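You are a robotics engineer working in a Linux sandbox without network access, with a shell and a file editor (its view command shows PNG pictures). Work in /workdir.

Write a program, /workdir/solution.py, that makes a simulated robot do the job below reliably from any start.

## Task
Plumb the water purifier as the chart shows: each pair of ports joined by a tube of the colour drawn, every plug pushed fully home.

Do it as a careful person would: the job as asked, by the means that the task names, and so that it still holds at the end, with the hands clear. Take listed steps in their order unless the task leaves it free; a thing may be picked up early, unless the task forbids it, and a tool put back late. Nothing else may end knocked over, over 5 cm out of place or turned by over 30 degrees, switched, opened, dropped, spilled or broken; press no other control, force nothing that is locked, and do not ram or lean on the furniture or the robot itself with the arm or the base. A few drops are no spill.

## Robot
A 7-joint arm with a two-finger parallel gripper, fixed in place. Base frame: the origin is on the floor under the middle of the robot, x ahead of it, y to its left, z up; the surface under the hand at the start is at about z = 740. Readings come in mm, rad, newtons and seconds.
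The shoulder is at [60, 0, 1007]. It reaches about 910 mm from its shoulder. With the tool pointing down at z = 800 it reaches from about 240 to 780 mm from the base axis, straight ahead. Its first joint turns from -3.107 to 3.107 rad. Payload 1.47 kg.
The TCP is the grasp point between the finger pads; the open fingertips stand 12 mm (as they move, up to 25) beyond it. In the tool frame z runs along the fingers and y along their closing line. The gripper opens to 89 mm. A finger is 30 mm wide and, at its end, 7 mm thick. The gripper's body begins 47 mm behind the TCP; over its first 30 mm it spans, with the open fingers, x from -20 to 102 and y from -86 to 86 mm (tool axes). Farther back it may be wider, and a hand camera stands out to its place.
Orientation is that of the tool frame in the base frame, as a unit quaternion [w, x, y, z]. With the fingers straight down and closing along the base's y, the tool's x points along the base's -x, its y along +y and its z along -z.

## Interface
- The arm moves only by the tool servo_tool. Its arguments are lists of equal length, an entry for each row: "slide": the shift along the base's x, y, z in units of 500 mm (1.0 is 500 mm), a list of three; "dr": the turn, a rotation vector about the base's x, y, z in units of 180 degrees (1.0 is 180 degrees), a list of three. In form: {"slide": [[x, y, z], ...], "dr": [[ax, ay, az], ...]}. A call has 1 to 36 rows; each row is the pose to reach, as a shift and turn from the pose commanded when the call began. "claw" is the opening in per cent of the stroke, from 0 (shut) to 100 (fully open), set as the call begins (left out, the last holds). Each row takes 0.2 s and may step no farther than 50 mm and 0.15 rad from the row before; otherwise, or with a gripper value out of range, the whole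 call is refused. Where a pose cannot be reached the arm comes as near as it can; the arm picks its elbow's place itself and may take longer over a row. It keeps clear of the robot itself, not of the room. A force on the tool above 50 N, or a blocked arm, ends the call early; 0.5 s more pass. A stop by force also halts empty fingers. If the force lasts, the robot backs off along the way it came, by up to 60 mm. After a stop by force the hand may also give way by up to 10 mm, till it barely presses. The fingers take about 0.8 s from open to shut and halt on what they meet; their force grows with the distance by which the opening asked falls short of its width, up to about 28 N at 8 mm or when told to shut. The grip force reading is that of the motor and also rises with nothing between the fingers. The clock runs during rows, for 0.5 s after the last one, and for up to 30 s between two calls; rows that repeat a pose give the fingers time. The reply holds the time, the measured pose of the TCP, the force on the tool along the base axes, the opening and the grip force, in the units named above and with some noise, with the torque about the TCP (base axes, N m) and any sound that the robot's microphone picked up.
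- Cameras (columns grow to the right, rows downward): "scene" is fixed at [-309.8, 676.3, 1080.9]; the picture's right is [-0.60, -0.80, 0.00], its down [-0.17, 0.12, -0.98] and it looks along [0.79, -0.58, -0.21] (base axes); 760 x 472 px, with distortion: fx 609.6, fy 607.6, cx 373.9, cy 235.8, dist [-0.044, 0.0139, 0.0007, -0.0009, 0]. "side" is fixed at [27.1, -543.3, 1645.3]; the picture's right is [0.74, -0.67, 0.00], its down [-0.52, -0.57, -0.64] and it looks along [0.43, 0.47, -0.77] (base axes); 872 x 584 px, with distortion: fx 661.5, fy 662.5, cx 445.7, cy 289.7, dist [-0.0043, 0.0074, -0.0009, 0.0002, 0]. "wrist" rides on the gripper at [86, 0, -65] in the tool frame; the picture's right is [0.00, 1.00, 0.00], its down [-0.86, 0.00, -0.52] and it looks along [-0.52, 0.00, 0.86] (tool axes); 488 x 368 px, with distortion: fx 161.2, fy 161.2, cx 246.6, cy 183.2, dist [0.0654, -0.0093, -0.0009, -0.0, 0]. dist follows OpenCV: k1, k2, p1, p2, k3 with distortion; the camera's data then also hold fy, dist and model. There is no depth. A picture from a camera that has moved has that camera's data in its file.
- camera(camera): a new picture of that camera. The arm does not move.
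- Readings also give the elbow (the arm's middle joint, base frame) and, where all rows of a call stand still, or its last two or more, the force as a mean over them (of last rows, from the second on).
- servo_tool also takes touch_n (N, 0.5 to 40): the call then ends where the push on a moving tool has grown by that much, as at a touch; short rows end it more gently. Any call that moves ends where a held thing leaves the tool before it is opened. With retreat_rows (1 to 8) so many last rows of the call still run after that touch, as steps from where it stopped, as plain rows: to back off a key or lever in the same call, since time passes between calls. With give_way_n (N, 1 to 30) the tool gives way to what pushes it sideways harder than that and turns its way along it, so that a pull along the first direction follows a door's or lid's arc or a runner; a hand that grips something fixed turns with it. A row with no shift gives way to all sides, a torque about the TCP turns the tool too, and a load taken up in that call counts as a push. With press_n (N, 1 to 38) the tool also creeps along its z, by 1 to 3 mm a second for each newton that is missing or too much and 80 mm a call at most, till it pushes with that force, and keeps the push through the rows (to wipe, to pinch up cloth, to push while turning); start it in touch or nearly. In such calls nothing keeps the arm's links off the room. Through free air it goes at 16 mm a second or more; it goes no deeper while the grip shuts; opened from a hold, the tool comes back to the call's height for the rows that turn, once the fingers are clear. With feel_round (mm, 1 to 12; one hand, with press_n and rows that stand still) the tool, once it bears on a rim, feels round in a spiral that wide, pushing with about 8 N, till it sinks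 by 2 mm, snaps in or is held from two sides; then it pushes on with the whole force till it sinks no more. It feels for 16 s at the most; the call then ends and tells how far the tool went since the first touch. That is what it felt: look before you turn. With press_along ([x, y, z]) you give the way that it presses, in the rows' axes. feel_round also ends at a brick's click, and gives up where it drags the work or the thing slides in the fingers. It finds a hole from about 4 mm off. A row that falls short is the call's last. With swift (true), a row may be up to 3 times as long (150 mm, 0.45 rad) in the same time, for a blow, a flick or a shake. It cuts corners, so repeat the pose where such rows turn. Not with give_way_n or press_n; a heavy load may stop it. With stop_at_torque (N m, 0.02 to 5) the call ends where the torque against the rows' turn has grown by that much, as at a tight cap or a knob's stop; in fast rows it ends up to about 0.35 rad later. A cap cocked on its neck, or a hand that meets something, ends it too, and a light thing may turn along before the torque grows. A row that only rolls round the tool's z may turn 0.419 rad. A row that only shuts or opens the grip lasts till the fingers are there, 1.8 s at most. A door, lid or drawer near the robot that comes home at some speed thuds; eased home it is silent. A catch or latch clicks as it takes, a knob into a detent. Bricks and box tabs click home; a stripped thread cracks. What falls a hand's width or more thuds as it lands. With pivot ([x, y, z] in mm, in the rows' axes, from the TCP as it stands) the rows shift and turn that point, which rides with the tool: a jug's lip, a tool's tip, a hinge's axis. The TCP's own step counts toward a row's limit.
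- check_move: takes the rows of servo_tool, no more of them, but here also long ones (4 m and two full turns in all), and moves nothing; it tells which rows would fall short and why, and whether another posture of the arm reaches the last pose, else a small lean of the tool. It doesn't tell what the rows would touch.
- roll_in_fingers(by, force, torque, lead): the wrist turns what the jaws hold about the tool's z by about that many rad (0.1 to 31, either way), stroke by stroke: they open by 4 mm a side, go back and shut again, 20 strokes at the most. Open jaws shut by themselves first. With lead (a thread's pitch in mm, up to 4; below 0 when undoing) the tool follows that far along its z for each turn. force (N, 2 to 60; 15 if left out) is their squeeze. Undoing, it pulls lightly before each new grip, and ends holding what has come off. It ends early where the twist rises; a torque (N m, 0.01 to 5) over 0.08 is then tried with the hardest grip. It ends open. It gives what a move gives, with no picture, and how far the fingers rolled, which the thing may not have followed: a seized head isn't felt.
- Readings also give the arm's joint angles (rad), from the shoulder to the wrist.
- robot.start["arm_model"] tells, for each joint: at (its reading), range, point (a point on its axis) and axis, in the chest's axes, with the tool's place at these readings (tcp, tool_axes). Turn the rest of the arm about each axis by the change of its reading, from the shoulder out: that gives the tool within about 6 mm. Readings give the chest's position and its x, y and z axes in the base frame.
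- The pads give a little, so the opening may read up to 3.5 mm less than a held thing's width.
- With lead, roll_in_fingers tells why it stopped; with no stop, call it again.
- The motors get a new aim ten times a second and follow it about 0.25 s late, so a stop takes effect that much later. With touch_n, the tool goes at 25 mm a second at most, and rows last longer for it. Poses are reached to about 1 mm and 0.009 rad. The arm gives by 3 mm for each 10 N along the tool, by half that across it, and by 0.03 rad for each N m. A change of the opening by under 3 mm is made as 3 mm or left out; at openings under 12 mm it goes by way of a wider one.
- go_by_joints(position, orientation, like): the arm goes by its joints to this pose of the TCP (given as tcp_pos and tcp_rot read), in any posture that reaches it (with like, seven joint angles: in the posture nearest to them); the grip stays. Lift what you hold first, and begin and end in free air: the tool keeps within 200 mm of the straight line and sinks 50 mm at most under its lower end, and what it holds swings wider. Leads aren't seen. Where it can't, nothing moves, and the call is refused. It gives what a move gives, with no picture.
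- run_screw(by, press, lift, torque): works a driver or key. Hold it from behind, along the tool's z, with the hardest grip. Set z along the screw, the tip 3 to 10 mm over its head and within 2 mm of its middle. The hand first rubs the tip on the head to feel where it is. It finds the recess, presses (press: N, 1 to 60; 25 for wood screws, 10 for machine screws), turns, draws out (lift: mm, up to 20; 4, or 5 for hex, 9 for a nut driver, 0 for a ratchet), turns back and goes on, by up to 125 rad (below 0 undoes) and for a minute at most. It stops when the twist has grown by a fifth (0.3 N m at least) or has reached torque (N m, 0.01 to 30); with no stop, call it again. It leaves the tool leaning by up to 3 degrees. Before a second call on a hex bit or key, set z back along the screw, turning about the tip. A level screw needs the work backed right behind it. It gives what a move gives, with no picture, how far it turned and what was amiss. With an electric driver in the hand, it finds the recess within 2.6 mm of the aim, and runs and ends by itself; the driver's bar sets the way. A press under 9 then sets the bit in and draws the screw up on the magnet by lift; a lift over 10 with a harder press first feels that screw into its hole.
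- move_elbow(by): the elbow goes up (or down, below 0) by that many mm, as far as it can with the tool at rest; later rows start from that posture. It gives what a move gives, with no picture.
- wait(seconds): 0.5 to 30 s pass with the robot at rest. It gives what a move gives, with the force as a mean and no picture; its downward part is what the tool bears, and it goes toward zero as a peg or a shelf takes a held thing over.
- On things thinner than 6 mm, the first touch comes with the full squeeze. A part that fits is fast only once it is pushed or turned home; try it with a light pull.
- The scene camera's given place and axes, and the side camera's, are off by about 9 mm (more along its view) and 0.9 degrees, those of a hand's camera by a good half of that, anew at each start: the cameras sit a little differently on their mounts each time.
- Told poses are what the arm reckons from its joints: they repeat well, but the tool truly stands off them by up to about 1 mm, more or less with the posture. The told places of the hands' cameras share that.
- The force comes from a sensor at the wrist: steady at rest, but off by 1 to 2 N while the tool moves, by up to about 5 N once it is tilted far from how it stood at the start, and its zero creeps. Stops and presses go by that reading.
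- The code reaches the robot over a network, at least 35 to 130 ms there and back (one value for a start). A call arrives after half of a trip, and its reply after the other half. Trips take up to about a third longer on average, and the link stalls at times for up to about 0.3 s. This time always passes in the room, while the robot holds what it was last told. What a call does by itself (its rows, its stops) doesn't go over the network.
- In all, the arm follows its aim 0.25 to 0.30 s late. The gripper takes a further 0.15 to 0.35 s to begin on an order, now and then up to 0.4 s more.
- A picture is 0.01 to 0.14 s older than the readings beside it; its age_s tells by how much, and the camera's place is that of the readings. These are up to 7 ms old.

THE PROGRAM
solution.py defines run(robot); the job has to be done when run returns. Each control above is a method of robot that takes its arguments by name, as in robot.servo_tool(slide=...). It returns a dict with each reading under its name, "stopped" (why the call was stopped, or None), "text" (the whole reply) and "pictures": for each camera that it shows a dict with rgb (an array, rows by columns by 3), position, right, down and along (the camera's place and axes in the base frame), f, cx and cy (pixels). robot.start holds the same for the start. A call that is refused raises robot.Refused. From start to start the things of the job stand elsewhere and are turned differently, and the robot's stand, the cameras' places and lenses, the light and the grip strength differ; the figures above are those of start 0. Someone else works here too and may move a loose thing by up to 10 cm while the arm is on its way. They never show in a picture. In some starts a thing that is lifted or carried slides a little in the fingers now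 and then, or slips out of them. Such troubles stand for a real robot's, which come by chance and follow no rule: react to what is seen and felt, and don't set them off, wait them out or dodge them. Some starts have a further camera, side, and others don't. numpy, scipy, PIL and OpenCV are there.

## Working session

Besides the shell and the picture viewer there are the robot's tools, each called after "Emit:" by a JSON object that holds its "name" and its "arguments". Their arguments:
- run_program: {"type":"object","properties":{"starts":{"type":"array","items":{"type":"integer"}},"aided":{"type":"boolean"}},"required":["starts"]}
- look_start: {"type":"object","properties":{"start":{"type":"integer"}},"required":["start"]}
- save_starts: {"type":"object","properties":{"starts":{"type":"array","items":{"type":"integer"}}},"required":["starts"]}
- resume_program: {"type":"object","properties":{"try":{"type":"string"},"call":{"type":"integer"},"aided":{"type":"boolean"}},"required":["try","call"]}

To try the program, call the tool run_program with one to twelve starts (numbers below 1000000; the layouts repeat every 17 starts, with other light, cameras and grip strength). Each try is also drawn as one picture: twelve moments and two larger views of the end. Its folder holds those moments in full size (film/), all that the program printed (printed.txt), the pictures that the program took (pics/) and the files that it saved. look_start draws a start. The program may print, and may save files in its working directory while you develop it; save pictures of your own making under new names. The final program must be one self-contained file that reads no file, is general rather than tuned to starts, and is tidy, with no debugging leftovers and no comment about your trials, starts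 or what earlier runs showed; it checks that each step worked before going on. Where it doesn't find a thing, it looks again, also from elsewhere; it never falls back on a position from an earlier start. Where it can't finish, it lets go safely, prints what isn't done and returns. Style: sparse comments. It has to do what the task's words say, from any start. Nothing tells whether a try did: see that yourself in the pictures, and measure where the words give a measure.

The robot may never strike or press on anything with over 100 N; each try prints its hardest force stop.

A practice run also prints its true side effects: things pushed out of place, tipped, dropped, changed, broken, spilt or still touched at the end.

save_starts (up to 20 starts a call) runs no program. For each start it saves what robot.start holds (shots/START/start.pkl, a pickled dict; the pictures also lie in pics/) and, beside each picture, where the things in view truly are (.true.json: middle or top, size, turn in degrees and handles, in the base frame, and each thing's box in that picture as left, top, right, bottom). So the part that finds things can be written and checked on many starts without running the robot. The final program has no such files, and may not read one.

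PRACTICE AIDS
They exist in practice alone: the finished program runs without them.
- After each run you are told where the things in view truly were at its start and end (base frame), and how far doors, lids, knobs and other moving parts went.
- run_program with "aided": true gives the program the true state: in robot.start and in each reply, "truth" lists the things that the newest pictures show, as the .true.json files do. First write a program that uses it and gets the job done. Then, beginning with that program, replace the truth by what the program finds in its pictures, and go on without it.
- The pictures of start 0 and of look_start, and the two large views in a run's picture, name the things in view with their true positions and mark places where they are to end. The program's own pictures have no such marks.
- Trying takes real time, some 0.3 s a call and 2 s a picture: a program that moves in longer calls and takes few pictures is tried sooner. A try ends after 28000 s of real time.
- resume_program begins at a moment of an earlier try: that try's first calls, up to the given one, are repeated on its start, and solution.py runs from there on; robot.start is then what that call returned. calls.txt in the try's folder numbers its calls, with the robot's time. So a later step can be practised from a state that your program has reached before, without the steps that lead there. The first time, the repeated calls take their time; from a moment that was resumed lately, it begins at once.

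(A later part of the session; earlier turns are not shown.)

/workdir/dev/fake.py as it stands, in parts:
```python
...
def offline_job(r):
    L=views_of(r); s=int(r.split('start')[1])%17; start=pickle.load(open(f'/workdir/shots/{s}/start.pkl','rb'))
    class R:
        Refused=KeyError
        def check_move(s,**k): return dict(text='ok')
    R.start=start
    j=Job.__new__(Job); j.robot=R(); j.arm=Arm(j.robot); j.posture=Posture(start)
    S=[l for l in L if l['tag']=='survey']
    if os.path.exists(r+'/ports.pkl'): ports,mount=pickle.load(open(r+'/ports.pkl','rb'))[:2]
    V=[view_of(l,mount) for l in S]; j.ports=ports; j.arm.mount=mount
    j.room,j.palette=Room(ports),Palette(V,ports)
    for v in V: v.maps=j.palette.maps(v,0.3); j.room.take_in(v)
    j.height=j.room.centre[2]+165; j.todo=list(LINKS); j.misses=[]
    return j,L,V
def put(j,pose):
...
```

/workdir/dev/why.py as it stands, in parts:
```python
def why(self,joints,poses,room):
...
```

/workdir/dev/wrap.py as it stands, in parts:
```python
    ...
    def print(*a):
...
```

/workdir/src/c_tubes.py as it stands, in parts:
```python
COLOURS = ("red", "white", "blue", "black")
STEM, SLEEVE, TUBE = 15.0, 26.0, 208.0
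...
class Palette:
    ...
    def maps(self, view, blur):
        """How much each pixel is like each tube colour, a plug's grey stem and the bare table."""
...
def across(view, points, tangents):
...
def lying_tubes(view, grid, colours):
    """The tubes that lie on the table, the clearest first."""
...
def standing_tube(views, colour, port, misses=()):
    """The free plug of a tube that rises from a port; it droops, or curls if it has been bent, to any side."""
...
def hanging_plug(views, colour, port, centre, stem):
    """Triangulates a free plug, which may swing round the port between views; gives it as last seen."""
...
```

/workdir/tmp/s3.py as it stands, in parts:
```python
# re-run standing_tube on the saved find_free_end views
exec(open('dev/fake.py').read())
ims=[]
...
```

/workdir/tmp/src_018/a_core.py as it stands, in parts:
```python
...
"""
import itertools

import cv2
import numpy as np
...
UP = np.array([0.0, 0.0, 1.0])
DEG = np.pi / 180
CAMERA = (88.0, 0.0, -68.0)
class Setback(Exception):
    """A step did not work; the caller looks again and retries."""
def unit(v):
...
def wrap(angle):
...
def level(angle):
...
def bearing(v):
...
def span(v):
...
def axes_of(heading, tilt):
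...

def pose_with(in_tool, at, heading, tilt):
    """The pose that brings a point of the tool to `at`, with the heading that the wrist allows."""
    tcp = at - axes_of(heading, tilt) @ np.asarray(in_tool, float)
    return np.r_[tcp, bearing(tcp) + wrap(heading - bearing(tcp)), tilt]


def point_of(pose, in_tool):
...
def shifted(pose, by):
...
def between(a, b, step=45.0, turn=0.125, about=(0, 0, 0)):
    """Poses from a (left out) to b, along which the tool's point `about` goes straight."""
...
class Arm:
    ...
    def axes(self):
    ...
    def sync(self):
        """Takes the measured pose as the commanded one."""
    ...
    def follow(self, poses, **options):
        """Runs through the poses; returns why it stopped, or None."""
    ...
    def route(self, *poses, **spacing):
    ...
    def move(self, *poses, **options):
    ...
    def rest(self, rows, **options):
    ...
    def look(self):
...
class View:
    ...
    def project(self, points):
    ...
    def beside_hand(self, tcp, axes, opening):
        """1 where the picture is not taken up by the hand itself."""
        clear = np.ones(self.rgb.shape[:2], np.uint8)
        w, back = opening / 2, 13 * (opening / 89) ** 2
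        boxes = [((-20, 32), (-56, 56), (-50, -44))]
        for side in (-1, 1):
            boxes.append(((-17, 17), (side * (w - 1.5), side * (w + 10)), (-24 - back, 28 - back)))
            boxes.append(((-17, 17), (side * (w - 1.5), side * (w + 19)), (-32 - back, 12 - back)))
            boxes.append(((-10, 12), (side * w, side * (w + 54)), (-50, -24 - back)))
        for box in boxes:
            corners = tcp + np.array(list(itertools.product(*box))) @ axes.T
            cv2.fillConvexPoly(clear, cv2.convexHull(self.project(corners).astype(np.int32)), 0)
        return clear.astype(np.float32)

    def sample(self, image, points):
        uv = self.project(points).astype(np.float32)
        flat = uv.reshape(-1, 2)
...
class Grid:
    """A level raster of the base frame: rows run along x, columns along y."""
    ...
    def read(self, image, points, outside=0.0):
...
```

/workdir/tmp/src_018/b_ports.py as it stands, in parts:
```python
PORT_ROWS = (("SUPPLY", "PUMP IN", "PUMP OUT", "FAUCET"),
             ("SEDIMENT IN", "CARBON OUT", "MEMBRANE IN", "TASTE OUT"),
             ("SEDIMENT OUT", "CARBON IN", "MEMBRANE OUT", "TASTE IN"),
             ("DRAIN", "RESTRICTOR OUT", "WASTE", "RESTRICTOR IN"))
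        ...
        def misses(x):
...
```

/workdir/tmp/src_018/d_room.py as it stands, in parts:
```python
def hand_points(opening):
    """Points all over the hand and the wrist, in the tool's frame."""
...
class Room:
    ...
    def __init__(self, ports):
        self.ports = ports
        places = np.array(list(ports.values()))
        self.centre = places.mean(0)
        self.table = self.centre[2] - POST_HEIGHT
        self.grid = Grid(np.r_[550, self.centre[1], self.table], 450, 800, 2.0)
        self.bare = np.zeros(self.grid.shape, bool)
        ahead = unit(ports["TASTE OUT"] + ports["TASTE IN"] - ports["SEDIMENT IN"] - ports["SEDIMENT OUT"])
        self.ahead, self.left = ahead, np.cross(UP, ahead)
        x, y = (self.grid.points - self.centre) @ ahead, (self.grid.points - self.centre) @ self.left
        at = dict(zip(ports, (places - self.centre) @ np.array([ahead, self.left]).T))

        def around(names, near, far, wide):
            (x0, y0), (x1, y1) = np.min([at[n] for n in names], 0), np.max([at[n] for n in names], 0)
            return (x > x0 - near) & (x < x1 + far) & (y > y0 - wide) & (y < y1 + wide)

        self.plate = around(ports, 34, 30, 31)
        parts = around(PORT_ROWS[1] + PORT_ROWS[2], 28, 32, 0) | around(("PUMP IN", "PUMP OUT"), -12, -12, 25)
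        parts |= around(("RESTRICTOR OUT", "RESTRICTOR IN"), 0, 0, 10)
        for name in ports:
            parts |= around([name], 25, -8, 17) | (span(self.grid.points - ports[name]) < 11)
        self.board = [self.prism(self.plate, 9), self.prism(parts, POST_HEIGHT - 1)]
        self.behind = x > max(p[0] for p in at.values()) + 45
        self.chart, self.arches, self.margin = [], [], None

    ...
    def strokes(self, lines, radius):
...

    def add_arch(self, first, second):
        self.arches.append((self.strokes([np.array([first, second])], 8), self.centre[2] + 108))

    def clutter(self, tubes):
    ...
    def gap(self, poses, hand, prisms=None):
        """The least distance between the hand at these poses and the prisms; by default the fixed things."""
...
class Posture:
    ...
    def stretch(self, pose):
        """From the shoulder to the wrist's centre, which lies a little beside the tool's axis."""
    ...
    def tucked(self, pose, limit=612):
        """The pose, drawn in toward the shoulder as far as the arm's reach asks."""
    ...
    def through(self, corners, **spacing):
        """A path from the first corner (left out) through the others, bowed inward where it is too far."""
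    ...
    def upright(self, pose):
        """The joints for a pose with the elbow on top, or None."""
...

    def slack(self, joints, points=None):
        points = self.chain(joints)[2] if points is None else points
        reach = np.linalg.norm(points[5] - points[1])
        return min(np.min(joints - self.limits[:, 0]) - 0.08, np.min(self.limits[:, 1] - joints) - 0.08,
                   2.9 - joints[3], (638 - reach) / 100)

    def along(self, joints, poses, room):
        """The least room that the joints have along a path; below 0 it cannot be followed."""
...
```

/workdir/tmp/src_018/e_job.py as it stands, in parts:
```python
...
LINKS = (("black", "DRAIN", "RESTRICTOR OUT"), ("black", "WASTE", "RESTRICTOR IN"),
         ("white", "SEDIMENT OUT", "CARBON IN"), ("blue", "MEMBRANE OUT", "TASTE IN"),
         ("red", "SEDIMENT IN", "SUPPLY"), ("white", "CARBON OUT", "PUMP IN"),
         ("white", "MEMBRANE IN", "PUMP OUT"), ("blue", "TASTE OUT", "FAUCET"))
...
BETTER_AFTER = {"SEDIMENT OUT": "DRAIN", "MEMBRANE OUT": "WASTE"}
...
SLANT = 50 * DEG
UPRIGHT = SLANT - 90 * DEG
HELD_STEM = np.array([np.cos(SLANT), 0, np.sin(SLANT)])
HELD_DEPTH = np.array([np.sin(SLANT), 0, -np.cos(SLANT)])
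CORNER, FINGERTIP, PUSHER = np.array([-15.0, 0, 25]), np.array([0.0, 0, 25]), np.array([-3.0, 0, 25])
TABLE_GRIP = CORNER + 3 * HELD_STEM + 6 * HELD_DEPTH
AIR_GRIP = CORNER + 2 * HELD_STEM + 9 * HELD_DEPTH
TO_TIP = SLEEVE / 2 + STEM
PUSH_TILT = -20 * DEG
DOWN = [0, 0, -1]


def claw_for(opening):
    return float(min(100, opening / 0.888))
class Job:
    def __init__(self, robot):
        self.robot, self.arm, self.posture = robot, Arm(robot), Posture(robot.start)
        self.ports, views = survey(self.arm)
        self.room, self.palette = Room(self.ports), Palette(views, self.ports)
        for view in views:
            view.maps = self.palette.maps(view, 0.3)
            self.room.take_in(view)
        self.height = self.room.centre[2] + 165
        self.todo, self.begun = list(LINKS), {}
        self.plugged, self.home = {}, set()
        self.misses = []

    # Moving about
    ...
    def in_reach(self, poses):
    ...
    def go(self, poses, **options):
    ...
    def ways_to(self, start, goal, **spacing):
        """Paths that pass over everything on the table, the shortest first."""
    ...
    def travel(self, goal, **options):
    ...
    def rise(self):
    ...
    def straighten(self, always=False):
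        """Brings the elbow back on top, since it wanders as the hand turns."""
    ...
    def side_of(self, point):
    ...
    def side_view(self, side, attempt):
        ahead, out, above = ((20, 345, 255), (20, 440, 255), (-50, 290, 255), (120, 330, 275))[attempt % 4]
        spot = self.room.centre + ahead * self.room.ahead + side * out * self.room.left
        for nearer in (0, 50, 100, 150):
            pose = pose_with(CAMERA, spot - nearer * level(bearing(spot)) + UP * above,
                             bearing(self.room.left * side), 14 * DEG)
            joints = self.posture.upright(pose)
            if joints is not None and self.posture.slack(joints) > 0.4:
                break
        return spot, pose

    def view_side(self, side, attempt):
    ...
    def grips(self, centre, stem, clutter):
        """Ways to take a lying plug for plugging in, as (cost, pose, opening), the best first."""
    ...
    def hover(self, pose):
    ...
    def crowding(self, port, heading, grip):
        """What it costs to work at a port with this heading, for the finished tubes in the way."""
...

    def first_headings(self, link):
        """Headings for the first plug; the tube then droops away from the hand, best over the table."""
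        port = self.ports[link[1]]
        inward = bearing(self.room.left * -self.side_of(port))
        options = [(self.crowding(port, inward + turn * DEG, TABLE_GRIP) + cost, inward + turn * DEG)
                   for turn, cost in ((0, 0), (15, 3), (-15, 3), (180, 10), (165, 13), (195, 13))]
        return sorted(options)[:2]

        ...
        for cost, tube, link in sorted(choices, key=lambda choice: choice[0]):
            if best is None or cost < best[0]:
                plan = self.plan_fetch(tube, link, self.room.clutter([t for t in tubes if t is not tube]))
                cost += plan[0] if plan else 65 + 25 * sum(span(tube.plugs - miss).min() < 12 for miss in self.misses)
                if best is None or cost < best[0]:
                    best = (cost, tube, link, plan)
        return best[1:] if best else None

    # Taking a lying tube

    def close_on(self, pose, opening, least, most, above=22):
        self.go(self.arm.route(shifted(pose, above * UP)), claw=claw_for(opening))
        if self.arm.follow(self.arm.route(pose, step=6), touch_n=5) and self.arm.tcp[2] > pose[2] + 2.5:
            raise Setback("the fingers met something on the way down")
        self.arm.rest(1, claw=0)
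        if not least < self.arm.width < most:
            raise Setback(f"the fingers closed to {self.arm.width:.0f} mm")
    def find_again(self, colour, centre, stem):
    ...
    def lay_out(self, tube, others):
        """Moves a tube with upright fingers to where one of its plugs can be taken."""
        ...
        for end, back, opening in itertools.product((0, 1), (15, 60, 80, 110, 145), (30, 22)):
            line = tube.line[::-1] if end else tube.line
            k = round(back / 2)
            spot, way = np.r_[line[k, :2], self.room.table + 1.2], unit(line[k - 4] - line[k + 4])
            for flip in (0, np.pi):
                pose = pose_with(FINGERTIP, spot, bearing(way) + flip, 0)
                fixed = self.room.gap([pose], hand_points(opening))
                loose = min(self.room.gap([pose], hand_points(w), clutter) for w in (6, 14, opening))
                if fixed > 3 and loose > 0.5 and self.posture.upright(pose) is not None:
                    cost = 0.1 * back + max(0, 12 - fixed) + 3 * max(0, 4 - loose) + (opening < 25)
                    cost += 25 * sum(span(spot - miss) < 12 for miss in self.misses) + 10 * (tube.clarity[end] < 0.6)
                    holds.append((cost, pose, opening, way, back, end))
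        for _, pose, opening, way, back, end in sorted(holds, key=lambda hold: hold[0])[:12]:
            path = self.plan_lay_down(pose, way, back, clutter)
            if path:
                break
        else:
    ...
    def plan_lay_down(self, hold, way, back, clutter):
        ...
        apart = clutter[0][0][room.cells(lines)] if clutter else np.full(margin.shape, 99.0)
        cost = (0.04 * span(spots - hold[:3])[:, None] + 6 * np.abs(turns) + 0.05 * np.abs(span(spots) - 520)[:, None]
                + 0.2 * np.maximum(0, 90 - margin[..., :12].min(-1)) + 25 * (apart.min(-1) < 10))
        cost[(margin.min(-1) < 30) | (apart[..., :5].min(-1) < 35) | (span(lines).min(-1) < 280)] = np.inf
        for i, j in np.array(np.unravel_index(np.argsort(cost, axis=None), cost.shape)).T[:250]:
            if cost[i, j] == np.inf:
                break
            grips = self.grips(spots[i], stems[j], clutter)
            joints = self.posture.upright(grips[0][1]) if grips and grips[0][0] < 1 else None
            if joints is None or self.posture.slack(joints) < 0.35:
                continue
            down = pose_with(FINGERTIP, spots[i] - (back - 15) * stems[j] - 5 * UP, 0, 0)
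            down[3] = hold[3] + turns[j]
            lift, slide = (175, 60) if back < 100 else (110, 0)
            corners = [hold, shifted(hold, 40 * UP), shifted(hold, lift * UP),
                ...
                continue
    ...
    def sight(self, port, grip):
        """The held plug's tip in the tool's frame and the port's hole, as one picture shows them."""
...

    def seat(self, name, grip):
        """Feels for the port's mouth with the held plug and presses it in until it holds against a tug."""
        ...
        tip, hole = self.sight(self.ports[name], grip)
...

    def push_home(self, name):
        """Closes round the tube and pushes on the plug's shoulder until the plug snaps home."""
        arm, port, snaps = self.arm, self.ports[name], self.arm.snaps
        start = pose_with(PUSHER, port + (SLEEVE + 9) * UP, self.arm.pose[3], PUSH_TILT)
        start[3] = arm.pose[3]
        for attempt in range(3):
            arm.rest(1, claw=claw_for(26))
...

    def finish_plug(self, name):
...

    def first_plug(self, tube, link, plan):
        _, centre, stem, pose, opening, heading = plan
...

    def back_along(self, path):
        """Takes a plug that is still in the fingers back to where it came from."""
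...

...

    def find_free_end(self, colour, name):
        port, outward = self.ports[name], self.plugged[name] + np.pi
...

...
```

```bash
cd /workdir; python - <<'E'
p='src/a_core.py'; s=open(p).read()
s=s.replace('''import itertools

import cv2''','''import collections
import itertools

import cv2''')
s=s.replace('''def pose_with(in_tool, at, heading, tilt):
    """The pose that brings a point of the tool to `at`, with the heading that the wrist allows."""
    tcp = at - axes_of(heading, tilt) @ np.asarray(in_tool, float)
    return np.r_[tcp, bearing(tcp) + wrap(heading - bearing(tcp)), tilt]
''','''def pose_with(in_tool, at, heading, tilt, near=None):
    """The pose that brings a point of the tool to `at`, unwound to the heading `near` or the wrist's middle."""
    tcp = at - axes_of(heading, tilt) @ np.asarray(in_tool, float)
    near = bearing(tcp) if near is None else near
    return np.r_[tcp, near + wrap(heading - near), tilt]
''')
open(p,'w').write(s)

p='src/d_room.py'; s=open(p).read()
s=s.replace("2.9 - joints[3], (638 - reach) / 100)","(638 - reach) / 100)")
s=s.replace('''    def slack(self, joints, points=None):''','''    def ease(self, pose):
        joints = self.upright(pose)
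        return -1.0 if joints is None else self.slack(joints)

    def slack(self, joints, points=None):''')
open(p,'w').write(s)

p='src/e_job.py'; s=open(p).read()
def sub(a,b,new):
    global s
    i=s.index(a); k=s.index(b,i) if b else len(s)
    s=s[:i]+new+s[k:]
s=s.replace('''PUSH_TILT = -20 * DEG
''','''PUSH_TILT = CARRY_TILT = -20 * DEG
''')
s=s.replace('''        self.todo, self.begun = list(LINKS), {}
        self.plugged, self.home = {}, set()
        self.misses = []
''','''        self.todo, self.begun = list(LINKS), []
        self.plugged, self.home = {}, set()
        self.misses, self.tries = [], collections.Counter()
''')
s=s.replace('''            joints = self.posture.upright(pose)
            if joints is not None and self.posture.slack(joints) > 0.4:
                break
''','''            if self.posture.ease(pose) > 0.4:
                break
''')
sub('    def first_headings','    # Taking a lying tube','''    def ways_in(self, link):
        """The best (cost, link, heading) for a first plug. The tube then droops away from the hand."""
        options = []
        for swapped, turn in itertools.product((0, 1), (0, 15, -15, 30, -30) + (180,) * (link[0] != "white")):
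            order = (link[0], link[1 + swapped], link[2 - swapped])
            port = self.ports[order[1]]
            heading = bearing(self.room.left * -self.side_of(port)) + turn * DEG
            options.append((self.crowding(port, heading, TABLE_GRIP) + 2.5 * abs(turn) ** 0.45 + 12 * swapped, order, heading))
        ways = []
        for cost, order, heading in sorted(options):
            if len(ways) > 1 and cost > sorted(ways)[1][0]:
                break
            port = self.ports[order[1]]
            ease = self.posture.ease(pose_with(TABLE_GRIP, port + TO_TIP * UP, heading, UPRIGHT))
            cost += 40 * max(0, 0.2 - ease) + self.second_cost(order, port - 181 * level(heading) + 71 * UP,
                                                              unit(-level(heading) - 0.37 * UP))
            if ease > 0 and cost < 500:
                ways.append((cost, order, heading))
        return sorted(ways)[:2]

    def carry_path(self, grip, port, heading):
        """From a lying plug to above its port. The stem keeps a lean while it turns, so that the tube trails."""
        beside = self.room.centre + self.side_of(grip[:3]) * 290 * self.room.left - 30 * self.room.ahead
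        lifted = self.posture.tucked(shifted(grip, 55 * UP + 10 * level(grip[3])), 625)
        near = pose_with(TABLE_GRIP, port + (TO_TIP + 14) * UP, heading, UPRIGHT)
        half_way = grip[3] + np.clip(near[3] - grip[3], -70 * DEG, 70 * DEG)
        aloft = [pose_with(TABLE_GRIP, np.r_[place[:2], self.height + 10], turn, CARRY_TILT, turn)
                 for place, turn in (((beside + grip[:3]) / 2, half_way), (port, near[3]))] + [shifted(near, 90 * UP)]
        corners = [grip, lifted] + [self.posture.tucked(pose) for pose in aloft] + [near]
        return [self.posture.through(pair) for pair in zip(corners, corners[1:])]

    def plan_fetch(self, tube, ways_in, clutter):
        options = []
        for centre, stem, clarity in zip(tube.plugs, tube.stems, tube.clarity):
            doubt = 25 * sum(span(centre - miss) < 12 for miss in self.misses) + 20 * max(0, 1 - clarity)
            for (cost, pose, opening), (extra, link, heading) in itertools.product(self.grips(centre, stem, clutter), ways_in):
                turn = abs(pose_with(TABLE_GRIP, self.ports[link[1]], heading, UPRIGHT)[3] - pose[3])
                cost += doubt + extra - ways_in[0][0] + 12 * max(0, turn - 2.5)
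                if clarity > 0.6 and cost < 60:
                    options.append(Fetch(cost, link, heading, centre, stem, pose, opening))
        plans = []
        for plan in sorted(options, key=lambda option: option.cost):
            if plans and plan.cost > min(other.cost for other in plans):
                break
            legs = self.carry_path(plan.grip, self.ports[plan.link[1]], plan.heading)
            if self.room.gap(sum(legs[:3], []), hand_points(14)) < 4:
                continue
            for way in self.ways_to(self.arm.pose, self.hover(plan.grip), step=70, turn=0.22):
                slack = self.slack(way + between(way[-1], plan.grip) + sum(legs, []))
                if slack > 0:
                    plans.append(plan._replace(cost=plan.cost + 40 * max(0, 0.25 - slack)))
                    break
        return min(plans, key=lambda plan: plan.cost, default=None)

    def choose(self, tubes):
        """The tube to take next and the plan for it; no plan if it has to be laid out first."""
        choices = []
        for tube, link in itertools.product(tubes, self.todo):
            if link[0] == COLOURS[tube.colour]:
                cost = 2 * self.todo.index(link) + 20 * (BETTER_AFTER.get(link[1]) in [other[1] for other in self.todo])
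                cost += 100 * tube.covered + 30 * (tube.clarity.min() < 0.45) + 25 * self.tries[link]
                cost += 90 * (self.side_of(self.ports[link[1]]) != self.side_of(tube.plugs.mean(0)))
                choices.append((cost, tube, link))
        best, ways = (np.inf, None, None), {}
        for cost, tube, link in sorted(choices, key=lambda choice: choice[0]):
            if cost < best[0]:
                ways[link] = ways.get(link) or self.ways_in(link)
                plan = self.plan_fetch(tube, ways[link], self.room.clutter([t for t in tubes if t is not tube]))
                cost += plan.cost if plan else 65 + 25 * sum(span(tube.plugs - miss).min() < 12 for miss in self.misses)
                if ways[link] and cost < best[0]:
                    best = (cost, tube, plan)
        return best[1:]

''')
s=s.replace('''DOWN = [0, 0, -1]
''','''DOWN = [0, 0, -1]

Fetch = collections.namedtuple("Fetch", "cost link heading centre stem grip opening")
''')
s=s.replace('''            joints = self.posture.upright(grips[0][1]) if grips and grips[0][0] < 1 else None
            if joints is None or self.posture.slack(joints) < 0.35:
''','''            if not grips or grips[0][0] > 1 or self.posture.ease(grips[0][1]) < 0.35:
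''')
s=s.replace("loose > 0.5 and self.posture.upright(pose) is not None:","loose > 0.5 and self.posture.ease(pose) > 0:")
sub('    def seat(','    def push_home','''    def press_in(self, free):
        """Presses the held plug into the port's mouth; tells whether it then holds against a light tug."""
        arm, snaps = self.arm, self.arm.snaps
        arm.rest(8, press_n=20, press_along=DOWN, give_way_n=2)
        arm.rest(4, press_n=1.5, press_along=DOWN, give_way_n=2)
        for _ in range(3):
            if arm.snaps == snaps:
                arm.follow([shifted(arm.pose, np.clip((arm.force - free)[2] + 3.5, 2, 9) / 2.2 * UP)] * 3)
            if arm.snaps > snaps or (arm.force - free)[2] < -1.5:
                return True
        return False

    def seat(self, name, grip):
        """Feels for the port's mouth with the held plug, which may have tipped in the fingers."""
        arm, heading, snaps = self.arm, self.arm.pose[3], self.arm.snaps
        for aside in (0, 0, 2, -2):
            tip, hole = self.sight(self.ports[name], grip)
            rim = 0.5
            for ahead in (0, -2.5, 2.5, -5, -7.5, 5):
                spot = hole + ahead * level(heading) + aside * level(heading + np.pi / 2)
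                aim = pose_with(tip, spot, heading, UPRIGHT, heading)
                self.go(arm.route(shifted(aim, 5 * UP)))
                free = arm.force
                arm.follow(arm.route(shifted(aim, -7 * UP), step=2), touch_n=4)
                depth = aim[2] - arm.tcp[2]
                if depth < rim + 1.5:
                    rim = min(rim, depth)
                    self.go(arm.route(shifted(arm.pose, 4 * UP)))
                elif self.press_in(free):
                    self.plugged[name] = heading
                    self.home |= {name} if arm.snaps > snaps else set()
                    return
                else:
                    self.go(arm.route(np.r_[arm.pose[:2], aim[2] + 14, aim[3:]]))
                    tip, hole = self.sight(self.ports[name], grip)
            self.go(arm.route(shifted(aim, 14 * UP - ahead * level(heading))))
        raise Setback("the plug did not go in")

    def pushing_pose(self, name):
        return pose_with(PUSHER, self.ports[name] + (SLEEVE + 9) * UP, self.plugged[name], PUSH_TILT, self.plugged[name])

''')
s=s.replace('''        arm, port, snaps = self.arm, self.ports[name], self.arm.snaps
        start = pose_with(PUSHER, port + (SLEEVE + 9) * UP, self.arm.pose[3], PUSH_TILT)
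        start[3] = arm.pose[3]
''','''        arm, start, snaps = self.arm, self.pushing_pose(name), self.arm.snaps
''')
sub('    def first_plug','    def back_along','''    def push_again(self, name):
        self.travel(shifted(self.pushing_pose(name), 15 * UP + 45 * level(self.plugged[name])), claw=claw_for(30))
        self.finish_plug(name)

    def first_plug(self, plan):
        link = plan.link
        self.misses.append(plan.centre)
        self.travel(self.hover(plan.grip), claw=claw_for(plan.opening))
        found, way = self.find_again(COLOURS.index(link[0]), plan.centre, plan.stem)
        grip = pose_with(TABLE_GRIP, found, plan.grip[3] + bearing(way) - bearing(plan.stem), SLANT, plan.grip[3])
        path = sum(self.carry_path(grip, self.ports[link[1]], plan.heading), [])
        if not self.in_reach([grip] + path):
            raise Setback("the arm cannot follow the way to the port")
        self.close_on(grip, plan.opening, 11, 16.5)
        try:
            self.go(path)
            self.seat(link[1], TABLE_GRIP)
        except Setback:
            self.back_along([shifted(grip, 6 * UP)] + path)
            raise
        self.misses.pop()
        self.begun.append(link)
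        self.finish_plug(link[1])

''')
sub('    def find_free_end',None,'''    def find_free_end(self, link):
        """The free plug of a standing tube, and how well it was seen. White is ignored against the cartridges."""
        port, outward, best = self.ports[link[1]], self.plugged[link[1]] + np.pi, (None, None, 0)
        for turn, beyond, above, tilt in ((0, 100, 310, 16), (0, 260, 230, -10), (180, 100, 310, 16), (90, 130, 270, 10),
                                          (-90, 130, 270, 10)):
            heading = outward + turn * DEG
            pose = self.posture.tucked(pose_with(CAMERA, port + beyond * level(heading) + above * UP, heading, tilt * DEG))
            if self.posture.ease(pose) > 0.1 and self.room.gap([pose], hand_points(89)) > 20:
                self.travel(pose, claw=100)
                self.straighten()
                view = self.look()
                view.blank(view.maps[COLOURS.index("white")], self.room.cartridges)
                best = max(best, standing_tube([view], COLOURS.index(link[0]), port, self.misses), key=lambda fit: fit[2])
                if best[2] > 2.3:
                    break
        return best

    def air_grip(self, port, centre, stem, near=None):
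        heading = bearing(stem + 0.6 * stem[2] ** 2 * level(bearing(centre - port)))
        return pose_with(AIR_GRIP, centre, heading, SLANT + np.arctan2(stem[2], stem @ level(heading)), near)

    def stereo_views(self, grip):
        """Two poses that show the plug which `grip` would take, from its tube's side and from across."""
        places = point_of(grip, [AIR_GRIP + along * HELD_STEM + off * HELD_DEPTH for along, off in ((-142, 156), (-35, 170))])
        return [max((pose_with(CAMERA, place, grip[3], grip[4] + lean * DEG, grip[3]) for lean in (0, 15, -8)),
                    key=lambda pose: min(self.posture.ease(pose), 0.3)) for place in places]

    def lead_in(self, start, grip):
        return self.posture.through([start, np.r_[point_of(grip, 25 * HELD_DEPTH), grip[3:]], grip], step=25)

    def arch_path(self, grip, first, second, heading):
        """Swings the held plug round the first port and over, stem down, to above the second."""
        start = point_of(grip, AIR_GRIP)
        swing = wrap(bearing(second - first) - bearing(start - first))
        near = pose_with(AIR_GRIP, second + (TO_TIP + 14) * UP, heading, UPRIGHT, heading)
        limit = max(620, *(np.linalg.norm(self.posture.stretch(pose)) for pose in (grip, near)))
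        count = int(max(12, np.hypot(heading - grip[3], UPRIGHT - grip[4]) / 0.11, abs(swing) / 0.1))
        corners = [grip]
        for u in np.arange(1, count + 1) / count:
            radius = span(start - first) + (span(second - first) - span(start - first)) * u
            at = first + radius * level(bearing(start - first) + swing * u)
            at[2] = start[2] + (second[2] + 100 - start[2]) * u + 45 * np.sin(np.pi * u)
            angles = grip[3:] + (near[3:] - grip[3:]) * u
            corners.append(self.posture.tucked(pose_with(AIR_GRIP, at, *angles, angles[0]), limit))
        return self.posture.through(corners + [near], step=25)

    def plan_arch(self, link, joints, lead):
        """The cost and the path to the second port that twists the tube least and keeps clear of the others."""
        grip, first, second = lead[-1], self.ports[link[1]], self.ports[link[2]]
        untwisted = grip[3] + 2 * wrap(bearing(second - first) - bearing(point_of(grip, AIR_GRIP) - first))
        options, best = [], (np.inf, None)
        for heading in bearing(second) + np.arange(-165, 166, 15) * DEG:
            over_own = max(0, np.cos(heading - bearing(first - second)) - 0.1)
            options.append((8 * (heading - untwisted) ** 2 + 60 * over_own + self.crowding(second, heading, AIR_GRIP), heading))
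        if self.room.gap(lead, hand_points(50)) > 4 and self.posture.along(joints, lead, self.room) > 0:
            for cost, heading in sorted(options):
                if cost < min(best[0], 200):
                    path = self.arch_path(grip, first, second, heading)
                    slack = self.posture.along(joints, lead + path, self.room)
                    if slack > 0 and self.room.gap(path, hand_points(14)) > 4:
                        best = min(best, (cost + 40 * max(0, 0.15 - slack), path), key=lambda plan: plan[0])
        return best

    def second_cost(self, link, centre, stem):
        """What it will cost to take a free plug from this place to its port."""
        grip = self.air_grip(self.ports[link[1]], centre, stem)
        views = self.stereo_views(grip)
        joints = self.posture.upright(views[0])
        if joints is None:
            return np.inf
        return self.plan_arch(link, joints, between(*views) + self.lead_in(views[1], grip))[0]

    def steer(self, name, start):
        """With the shut fingers, pushes a standing tube round its port from the bearing `start` to its due side."""
        port, goal = self.ports[name], self.plugged[name] + np.pi
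        turn = wrap(goal - start)
        bearings = start + np.sign(turn) * np.arange(-35 * DEG, abs(turn), 8 * DEG)
        for tilt in (0, 20, -20):
            path = [pose_with(FINGERTIP, port + 90 * level(b) + 58 * UP, bearing(port), tilt * DEG) for b in bearings]
            if min(map(self.posture.ease, path)) > 0.1 and self.room.gap(path, hand_points(0)) > 8:
                self.travel(self.posture.tucked(shifted(path[0], 80 * UP)), claw=0)
                self.arm.move(*path, path[-1], touch_n=10)
                self.arm.rest(15)
                return self.rise()

    def second_plug(self, link):
        arm, colour, first = self.arm, COLOURS.index(link[0]), self.ports[link[1]]
        centre, stem, value = self.find_free_end(link)
        if value < 1.7:
            for start in (10, -10):
                self.steer(link[1], self.plugged[link[1]] + start * DEG)
            raise Setback("the tube's free end was not found")
        astray = abs(wrap(bearing(first - centre) - self.plugged[link[1]])) > 20 * DEG
        if astray and (self.tries[link] % 3 == 0 or self.second_cost(link, centre, stem) > 80):
            self.steer(link[1], bearing(centre - first))
            raise Setback("the tube's free end had swung out of reach")
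        self.misses.append(centre)
        views = []
        for k in range(2):
            pose = self.stereo_views(self.air_grip(first, centre, stem, arm.pose[3] if views else None))[k]
            if views:
                self.go(arm.route(pose))
            else:
                self.travel(pose)
                self.straighten(always=True)
            views.append(self.look(0.8))
            centre, stem, clarity = hanging_plug(views, colour, first, centre, stem)
            if clarity < 0.9:
                raise Setback("the free plug was not seen clearly")
        grip = self.air_grip(first, centre, stem, arm.pose[3])
        lead = self.lead_in(arm.pose, grip)
        _, path = self.plan_arch(link, self.joints(), lead)
        if not path:
            raise Setback("no way to bend the tube to its second port")
        self.go(lead, claw=claw_for(50))
        arm.rest(1, claw=0)
        if not 11 < arm.width < 16.5:
            raise Setback(f"the fingers closed to {arm.width:.0f} mm")
        self.misses.pop()
        try:
            self.go(path)
            self.seat(link[2], AIR_GRIP)
        except Setback:
            self.back_along([grip] + path)
            raise
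        self.finish_plug(link[2])

    # The whole job

    def recover(self, setback):
        print("retrying:", setback)
        self.arm.sync()
        self.arm.rest(1, claw=claw_for(max(32, self.arm.width)))
        self.arm.move(shifted(self.arm.pose, 25 * axes_of(*self.arm.pose[3:]) @ HELD_DEPTH))
        self.rise()

    def fetch(self, side):
        tubes = self.view_side(side, (self.tries[side] - 1) // 2)
        tube, plan = self.choose(tubes)
        if plan:
            self.tries.update(link for link in LINKS if plan.link[1] in link)
            self.first_plug(plan)
            self.tries[side] = self.tries[plan.link] = 0
        elif tube:
            self.lay_out(tube, [other for other in tubes if other is not tube])

    def steps(self):
        """What remains to be done, as (rank, method, argument): begun work first, unless it keeps failing."""
        self.begun = [link for link in self.begun if link[1] in self.plugged]
        self.todo = [link for link in LINKS if not set(link) & set(self.plugged)]
        self.room.set_arches([link for link in self.begun if link[2] in self.plugged])
        steps = [(2 * self.tries[name] - 4, self.push_again, name) for name in self.plugged if name not in self.home]
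        steps += [(self.tries[link] - 5, self.second_plug, link) for link in self.begun if link[2] not in self.plugged]
        sides = [self.side_of(self.ports[link[1]]) for link in self.todo]
        if sides:
            steps += [(self.tries[side] / 2 + 1.2 * (side != sides[0]) + 2 * (side not in sides), self.fetch, side)
                      for side in (-1, 1)]
        return [step for step in steps if step[0] < 6]

    def work(self):
        while steps := self.steps():
            _, method, argument = min(steps, key=lambda step: step[0])
            self.tries[argument] += 1
            try:
                method(argument)
            except Setback as setback:
                self.recover(setback)
        self.rise()
        for link in LINKS:
            if not set(link[1:]) <= self.home:
                print("not done: the {} tube from {} to {}".format(*link))


def run(robot):
    try:
        job = Job(robot)
    except Setback as setback:
        print("nothing is done:", setback)
    else:
        job.work()
''')
open(p,'w').write(s)

p='src/d_room.py'; s=open(p).read()
s=s.replace('''    def add_arch(self, first, second):
        self.arches.append((self.strokes([np.array([first, second])], 8), self.centre[2] + 108))
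''','''    def set_arches(self, links):
        lines = [np.array([self.ports[name] for name in link[1:]]) for link in links]
        self.arches = [(self.strokes(lines, 8), self.centre[2] + 108)] if lines else []
''')
s=s.replace('''        self.behind = x >''','''        self.cartridges = np.array([ports[name] + beside * ahead - UP * down for name in PORT_ROWS[1] + PORT_ROWS[2]
                                    for beside in (-30, 30) for down in (0, 50)])
        self.behind = x >''')
open(p,'w').write(s)

p='src/a_core.py'; s=open(p).read()
s=s.replace('''        for box in boxes:
            corners = tcp + np.array(list(itertools.product(*box))) @ axes.T
            cv2.fillConvexPoly(clear, cv2.convexHull(self.project(corners).astype(np.int32)), 0)
        return clear.astype(np.float32)
''','''        for box in boxes:
            self.blank(clear, tcp + np.array(list(itertools.product(*box))) @ axes.T)
        return clear.astype(np.float32)

    def blank(self, image, corners):
        cv2.fillConvexPoly(image, cv2.convexHull(self.project(corners).astype(np.int32)), 0)
''')
open(p,'w').write(s)

p='dev/fake.py'; s=open(p).read()
s=s.replace("j.misses=[]","j.misses=[]; j.tries=collections.Counter(); j.begun=[]; j.plugged={}; j.home=set()")
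open(p,'w').write(s)
E
cat > tmp/s1.py <<'E'
exec(open('dev/fake.py').read()); exec(open('dev/why.py').read())
for r in ['runs/016_start20','runs/016_start18','runs/016_start26','runs/016_start29','runs/016_start31','runs/016_start32']:
    j,L,V=offline_job(r); print(r,j.room.centre.round()); done=[]
    for link in LINKS:
        first,second=j.ports[link[1]],j.ports[link[2]]; out=bearing(j.room.left*j.side_of(first)); row=[]
        for d in range(-120,121,30):
            a=out+d*DEG; centre=first+181*level(a)+UP*71; stem=level(a)*np.cos(.35)-UP*np.sin(.35)
            row.append('%.0f'%j.second_cost(link,centre,stem))
        t0=time.time(); W=j.ways_in(link)
        print('%-14s'%link[1],' '.join('%4s'%x for x in row),[(round(c),o[1][:6],round(h/DEG)) for c,o,h in W],'%.1fs'%(time.time()-t0))
        done.append(link); j.room.set_arches(done)
E
time python tmp/s1.py
```

```text
runs/016_start20 [528. -45. 807.]
DRAIN           inf   19    8    2    0    0    0    0    2 [(0, 'DRAIN', 92), (8, 'DRAIN', 107)] 0.3s
WASTE           inf   13    5    1    1    4   11   13    5 [(1, 'WASTE', 92), (9, 'WASTE', 77)] 0.5s
SEDIMENT OUT    inf  inf   10    3    0    0    0    4   11 [(0, 'SEDIME', 92), (9, 'SEDIME', 107)] 0.3s
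MEMBRANE OUT    inf   20    9    2    0    0    2    8   19 [(0, 'MEMBRA', 92), (9, 'MEMBRA', 77)] 0.2s
SEDIMENT IN       9    3    0    0    0    0    0  inf  170 [(0, 'SEDIME', -88), (9, 'SEDIME', -103)] 0.3s
CARBON OUT       44   35   20    9    3    0    0  inf  159 [(3, 'CARBON', -88), (10, 'CARBON', -73)] 0.2s
MEMBRANE IN       6    1    0    0    0    2    6  inf  inf [(1, 'MEMBRA', -88), (9, 'MEMBRA', -73)] 0.2s
TASTE OUT       inf  inf  inf    1    1    6   15  inf  inf [(2, 'TASTE ', -88), (12, 'TASTE ', -73)] 0.4s
runs/016_start18 [377. 111. 807.]
DRAIN            15   22   11    4    1    0    0    0    0 [(5, 'DRAIN', 86), (10, 'DRAIN', 71)] 0.4s
WASTE            15  inf    4    0    0    1    0    0    0 [(0, 'WASTE', 86), (8, 'WASTE', 71)] 0.3s
SEDIMENT OUT     51  inf   13    6    3    1    1    4   11 [(3, 'SEDIME', 86), (12, 'SEDIME', 71)] 1.0s
MEMBRANE OUT     45  inf    8    2    0    0    0    2    9 [(1, 'MEMBRA', 86), (9, 'MEMBRA', 71)] 0.2s
SEDIMENT IN       5    0    0    0    0    0    0    0    1 [(6, 'SEDIME', -94), (9, 'SEDIME', -79)] 0.3s
CARBON OUT       40   35   21   10    4    0    0    0    5 [(4, 'CARBON', -94), (10, 'CARBON', -79)] 0.2s
MEMBRANE IN       7    1    0    0    0    0    0    1  inf [(1, 'MEMBRA', -94), (9, 'MEMBRA', -79)] 0.2s
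TASTE OUT        28   15    6    1    0    4   12   25  inf [(1, 'TASTE ', -94), (10, 'TASTE ', -79)] 0.2s
runs/016_start26 [557. -38. 806.]
DRAIN           inf   18    8    2    0    0    0    1    4 [(0, 'DRAIN', 92), (9, 'DRAIN', 107)] 0.3s
WASTE           inf   13    5    1    1    6   15   13    5 [(1, 'WASTE', 92), (9, 'WASTE', 77)] 0.4s
SEDIMENT OUT    inf   20   10    3    0    0    0    4   12 [(0, 'SEDIME', 92), (9, 'SEDIME', 107)] 0.3s
MEMBRANE OUT     50   21    9    3    0    1    2    9   20 [(1, 'MEMBRA', 92), (9, 'MEMBRA', 77)] 0.2s
SEDIMENT IN       6    2    0    0    0    0    0  inf  138 [(0, 'SEDIME', -88), (9, 'SEDIME', -103)] 0.2s
CARBON OUT       44   36   21   10    4    0    0  inf  158 [(5, 'CARBON', -88), (10, 'CARBON', -73)] 0.2s
MEMBRANE IN       6    1    0    0    0    4   12  inf  inf [(1, 'MEMBRA', -88), (10, 'MEMBRA', -73)] 0.2s
TASTE OUT        30   17    8    4    4    9   18  inf  inf [(5, 'TASTE ', -88), (14, 'TASTE ', -73)] 0.5s
runs/016_start29 [583.  90. 807.]
DRAIN           inf  inf    9    2    0    0    0    2    2 [(0, 'DRAIN', 94), (8, 'DRAIN', 109)] 0.3s
WASTE            15   17    5    2    4   10   20   10    3 [(4, 'WASTE', 94), (11, 'WASTE', 79)] 0.5s
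SEDIMENT OUT     45  inf    9    3    0    0    0    3   11 [(0, 'SEDIME', 94), (9, 'SEDIME', 109)] 0.3s
MEMBRANE OUT     44  inf   10    4    1    2    7   16   28 [(1, 'MEMBRA', 94), (10, 'MEMBRA', 79)] 0.2s
SEDIMENT IN       4    0    0    0    0    0    0    0  inf [(0, 'SEDIME', -86), (9, 'SEDIME', -101)] 0.3s
CARBON OUT       42   37   21   10    3    0    0    4  inf [(3, 'CARBON', -86), (9, 'CARBON', -71)] 0.2s
MEMBRANE IN       8    2    0    1    6   14   26   36  inf [(6, 'MEMBRA', -86), (16, 'MEMBRA', -101)] 0.9s
TASTE OUT       inf  inf  inf  inf   37   47  inf  inf  inf [(37, 'TASTE ', -86), (50, 'TASTE ', -71)] 1.0s
runs/016_start31 [517.  52. 807.]
DRAIN           inf  inf   10    3    0    0    0    0    0 [(0, 'DRAIN', 94), (9, 'DRAIN', 109)] 0.3s
WASTE            21   13    3    0    0    4   11    7    1 [(0, 'WASTE', 94), (9, 'WASTE', 79)] 0.4s
SEDIMENT OUT     50  inf    8    2    0    0    1    3   10 [(0, 'SEDIME', 94), (8, 'SEDIME', 109)] 0.3s
MEMBRANE OUT     47   23    7    1    0    0    1    6   16 [(0, 'MEMBRA', 94), (9, 'MEMBRA', 79)] 0.2s
SEDIMENT IN       4    0    0    0    0    0    0    0  inf [(0, 'SEDIME', -86), (9, 'SEDIME', -101)] 0.3s
CARBON OUT       42   37   22   11    3    1    0    1  inf [(4, 'CARBON', -86), (10, 'CARBON', -71)] 0.2s
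MEMBRANE IN       8    2    0    0    1    6    9    8  inf [(1, 'MEMBRA', -86), (11, 'MEMBRA', -71)] 0.3s
TASTE OUT       inf  inf    8    5    6   12   22   40  inf [(6, 'TASTE ', -86), (17, 'TASTE ', -71)] 0.6s
runs/016_start32 [471.  33. 807.]
DRAIN           inf  inf   10    3    0    0    0    0    0 [(0, 'DRAIN', 88), (9, 'DRAIN', 103)] 0.3s
WASTE            19   14    3    0    0    0    4    1    0 [(0, 'WASTE', 88), (9, 'WASTE', 73)] 0.3s
SEDIMENT OUT     49   22    7    2    0    0    0    3   11 [(0, 'SEDIME', 88), (9, 'SEDIME', 103)] 0.3s
MEMBRANE OUT     44  inf    9    3    0    0    0    1    7 [(0, 'MEMBRA', 88), (10, 'MEMBRA', 73)] 0.2s
SEDIMENT IN       5    1    0    0    0    0    0    0  inf [(0, 'SEDIME', -92), (8, 'SEDIME', -77)] 0.2s
CARBON OUT       40   35   20   10    4    0    0    0  inf [(4, 'CARBON', -92), (10, 'CARBON', -77)] 0.1s
MEMBRANE IN       7    1    0    0    0    3    0    0  inf [(1, 'MEMBRA', -92), (10, 'MEMBRA', -77)] 0.2s
TASTE OUT        29   16    7    2    2    6   15   23  inf [(2, 'TASTE ', -92), (12, 'TASTE ', -77)] 0.6s
real	1m3.446s
user	1m2.482s
sys	0m0.689s
```

```bash
cd /workdir; cat > tmp/s2.py <<'E'
exec(open('dev/fake.py').read()); exec(open('dev/why.py').read())
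j,L,V=offline_job('runs/016_start29'); j.room.set_arches(LINKS[:7]); link=LINKS[7]; first=j.ports[link[1]]; print(j.posture.hand_length,j.posture.wrist_offset)
for a in np.arange(64,150,10)*DEG:
    centre=first+181*level(a)+UP*71; stem=level(a)*np.cos(.35)-UP*np.sin(.35)
    g=j.air_grip(first,centre,stem); vs=j.stereo_views(g)
    c=j.second_cost(link,centre,stem)
    print(round(a/DEG),[round(np.linalg.norm(j.posture.stretch(p))) for p in vs+[g]],[round(p[4]/DEG) for p in vs],round(c,1))
for h in range(-140,200,15):
    near = pose_with(AIR_GRIP, j.ports['FAUCET'] + (TO_TIP + 14) * UP, h*DEG, UPRIGHT,h*DEG); pp=pose_with(PUSHER, j.ports['FAUCET'] + 35 * UP, h*DEG, PUSH_TILT,h*DEG)
    print(h,round(np.linalg.norm(j.posture.stretch(near))),round(np.linalg.norm(j.posture.stretch(pp))),round(j.crowding(j.ports['FAUCET'],h*DEG,AIR_GRIP)),end=' | ')
E
python tmp/s2.py
```

```text
246.79999999999995 76.06168587307147
64 [561, 608, 630] [30, 45] inf
74 [570, 603, 622] [30, 45] 36.4
84 [580, 598, 614] [30, 45] 34.8
94 [591, 594, 605] [30, 45] 37.0
104 [603, 604, 596] [30, 30] 40.0
114 [609, 598, 588] [45, 30] 43.4
124 [626, 593, 580] [45, 30] 47.3
134 [641, 589, 573] [30, 30] inf
144 [653, 586, 567] [30, 30] inf
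-140 460 530 35 | -125 478 540 36 | -110 508 557 36 | -95 547 578 19 | -80 593 602 3 | -65 640 628 0 | -50 686 653 0 | -35 729 676 0 | -20 764 696 1000 | -5 791 711 1000 | 10 808 720 1000 | 25 814 723 0 | 40 808 720 0 | 55 790 710 0 | 70 763 695 0 | 85 727 675 0 | 100 684 652 6 | 115 638 626 15 | 130 590 601 30 | 145 545 577 36 | 160 506 556 36 | 175 477 540 36 | 190 460 529 36 | 
```

```bash
cd /workdir; cat > tmp/t2.py <<'E'
exec(open('dev/fake.py').read())
for r in sorted(glob.glob(sys.argv[1])):
    j,L,V=offline_job(r); c=j.room.centre; done=[]
    print(r,c)
    for v,side in ((V[-1],-1),(V[-5],1)):
        T=lying_tubes(v,Grid(c+[30,side*370,-60],300,190,1.5),range(4))
        for _ in range(4):
            spot,p=j.side_view(side,0); put(j,p); t0=time.time()
            t,plan=j.choose(T)
            if not t: print('none'); break
            T=[x for x in T if x is not t]
            for x in T: x.covered=0
            if plan: print('  ',plan.link,'cost %.0f'%plan.cost,plan.centre[:2].round(),round(plan.grip[3]/DEG),plan.opening,round(plan.heading/DEG),'%.1fs'%(time.time()-t0)); link=[l for l in LINKS if plan.link[1] in l][0]
            else:
                print('  ',COLOURS[t.colour],'LAYOUT',t.plugs[:,:2].round().tolist(),'%.1fs'%(time.time()-t0)); link=[l for l in j.todo if l[0]==COLOURS[t.colour]][0]
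            j.todo.remove(link); done.append(link); j.room.set_arches(done)
E
python tmp/t2.py 'runs/016_start*'
```

```text
runs/016_start18 [376.65 110.65 806.76]
   ('black', 'WASTE', 'RESTRICTOR IN') cost 20 [ 560. -244.] -17 31 86 0.8s
   ('blue', 'MEMBRANE OUT', 'TASTE IN') cost 0 [ 640. -211.] 34 30 86 1.5s
   ('black', 'DRAIN', 'RESTRICTOR OUT') cost 5 [ 316. -305.] -173 30 266 1.0s
   white LAYOUT [[297.0, -149.0], [531.0, -154.0]] 0.8s
   ('white', 'CARBON OUT', 'PUMP IN') cost 0 [493. 476.] -1 30 -94 0.8s
   ('white', 'MEMBRANE IN', 'PUMP OUT') cost 4 [528. 358.] -23 27 -94 0.6s
   ('red', 'SEDIMENT IN', 'SUPPLY') cost 12 [573. 451.] 33 30 -94 0.4s
   ('blue', 'TASTE OUT', 'FAUCET') cost 0 [612. 513.] -13 30 -94 0.2s
runs/016_start20 [528.31 -45.42 807.01]
   ('black', 'DRAIN', 'RESTRICTOR OUT') cost 0 [ 595. -474.] 6 30 92 0.3s
   ('black', 'WASTE', 'RESTRICTOR IN') cost 1 [ 735. -423.] 4 30 92 0.4s
   ('blue', 'MEMBRANE OUT', 'TASTE IN') cost 1 [ 733. -358.] 1 30 92 0.6s
   ('white', 'SEDIMENT OUT', 'CARBON IN') cost 3 [ 659. -315.] 4 21 92 0.3s
   ('white', 'CARBON OUT', 'PUMP IN') cost 8 [677. 216.] -26 31 -88 1.3s
   ('blue', 'TASTE OUT', 'FAUCET') cost 0 [708. 399.] 2 30 -88 1.0s
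   ('white', 'MEMBRANE IN', 'PUMP OUT') cost 0 [590. 416.] 25 30 -88 0.4s
   ('red', 'SEDIMENT IN', 'SUPPLY') cost 36 [363. 227.] 186 27 -88 0.2s
runs/016_start26 [556.58 -37.96 806.4 ]
   ('black', 'DRAIN', 'RESTRICTOR OUT') cost 0 [ 634. -413.] -3 30 92 0.3s
   ('black', 'WASTE', 'RESTRICTOR IN') cost 5 [ 700. -479.] 7 27 92 0.7s
   ('blue', 'MEMBRANE OUT', 'TASTE IN') cost 1 [ 728. -365.] 2 30 92 0.6s
   ('white', 'SEDIMENT OUT', 'CARBON IN') cost 3 [ 700. -316.] -2 21 92 0.3s
   ('white', 'CARBON OUT', 'PUMP IN') cost 17 [600. 353.] 101 31 -88 1.7s
   ('red', 'SEDIMENT IN', 'SUPPLY') cost 6 [762. 276.] 14 27 -88 1.9s
   ('blue', 'TASTE OUT', 'FAUCET') cost 27 [489. 412.] 141 31 -88 1.7s
   ('white', 'MEMBRANE IN', 'PUMP OUT') cost 1 [718. 324.] 13 30 -88 0.3s
runs/016_start29 [583.38  90.13 806.65]
   ('blue', 'MEMBRANE OUT', 'TASTE IN') cost 4 [ 651. -196.] 72 27 94 0.8s
   ('black', 'DRAIN', 'RESTRICTOR OUT') cost 0 [ 722. -221.] 11 30 94 0.6s
   ('black', 'WASTE', 'RESTRICTOR IN') cost 3 [ 651. -320.] 0 30 274 1.8s
   ('white', 'SEDIMENT OUT', 'CARBON IN') cost 5 [ 561. -249.] 79 27 94 0.5s
   ('white', 'CARBON OUT', 'PUMP IN') cost 1 [691. 429.] 7 30 -86 1.0s
   ('white', 'MEMBRANE IN', 'PUMP OUT') cost 0 [622. 442.] 7 30 -86 1.1s
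   ('blue', 'TASTE OUT', 'FAUCET') cost 5 [641. 520.] -8 27 -86 1.3s
   ('red', 'SEDIMENT IN', 'SUPPLY') cost 37 [416. 347.] 190 27 -86 0.2s
runs/016_start31 [517.46  52.23 806.93]
   ('black', 'DRAIN', 'RESTRICTOR OUT') cost 1 [ 788. -363.] -14 30 94 0.5s
   ('black', 'WASTE', 'RESTRICTOR IN') cost 2 [ 634. -336.] -1 30 94 0.8s
   ('blue', 'MEMBRANE OUT', 'TASTE IN') cost 0 [ 724. -241.] 9 30 94 0.7s
   ('white', 'SEDIMENT OUT', 'CARBON IN') cost 0 [ 621. -232.] 0 30 94 0.3s
   ('red', 'SEDIMENT IN', 'SUPPLY') cost 2 [766. 309.] -4 30 -86 0.8s
   ('white', 'CARBON OUT', 'PUMP IN') cost 0 [661. 340.] -1 30 -86 0.3s
   ('white', 'MEMBRANE IN', 'PUMP OUT') cost 1 [770. 417.] 3 30 -86 0.4s
   ('blue', 'TASTE OUT', 'FAUCET') cost 0 [693. 377.] -15 30 -86 0.6s
runs/016_start32 [471.34  32.85 807.43]
   ('blue', 'MEMBRANE OUT', 'TASTE IN') cost 0 [ 754. -307.] -10 30 88 0.7s
   ('black', 'DRAIN', 'RESTRICTOR OUT') cost 0 [ 679. -346.] 13 30 88 0.6s
   ('black', 'WASTE', 'RESTRICTOR IN') cost 6 [ 371. -311.] -200 30 268 1.7s
   ('white', 'SEDIMENT OUT', 'CARBON IN') cost 14 [ 584. -230.] 18 31 88 0.3s
   ('red', 'SEDIMENT IN', 'SUPPLY') cost 0 [641. 309.] -5 30 -92 0.3s
   ('white', 'CARBON OUT', 'PUMP IN') cost 0 [713. 356.] -8 30 -92 0.2s
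   ('white', 'MEMBRANE IN', 'PUMP OUT') cost 0 [571. 341.] -2 30 -92 0.3s
   ('blue', 'TASTE OUT', 'FAUCET') cost 0 [645. 460.] -6 30 -92 0.5s
```

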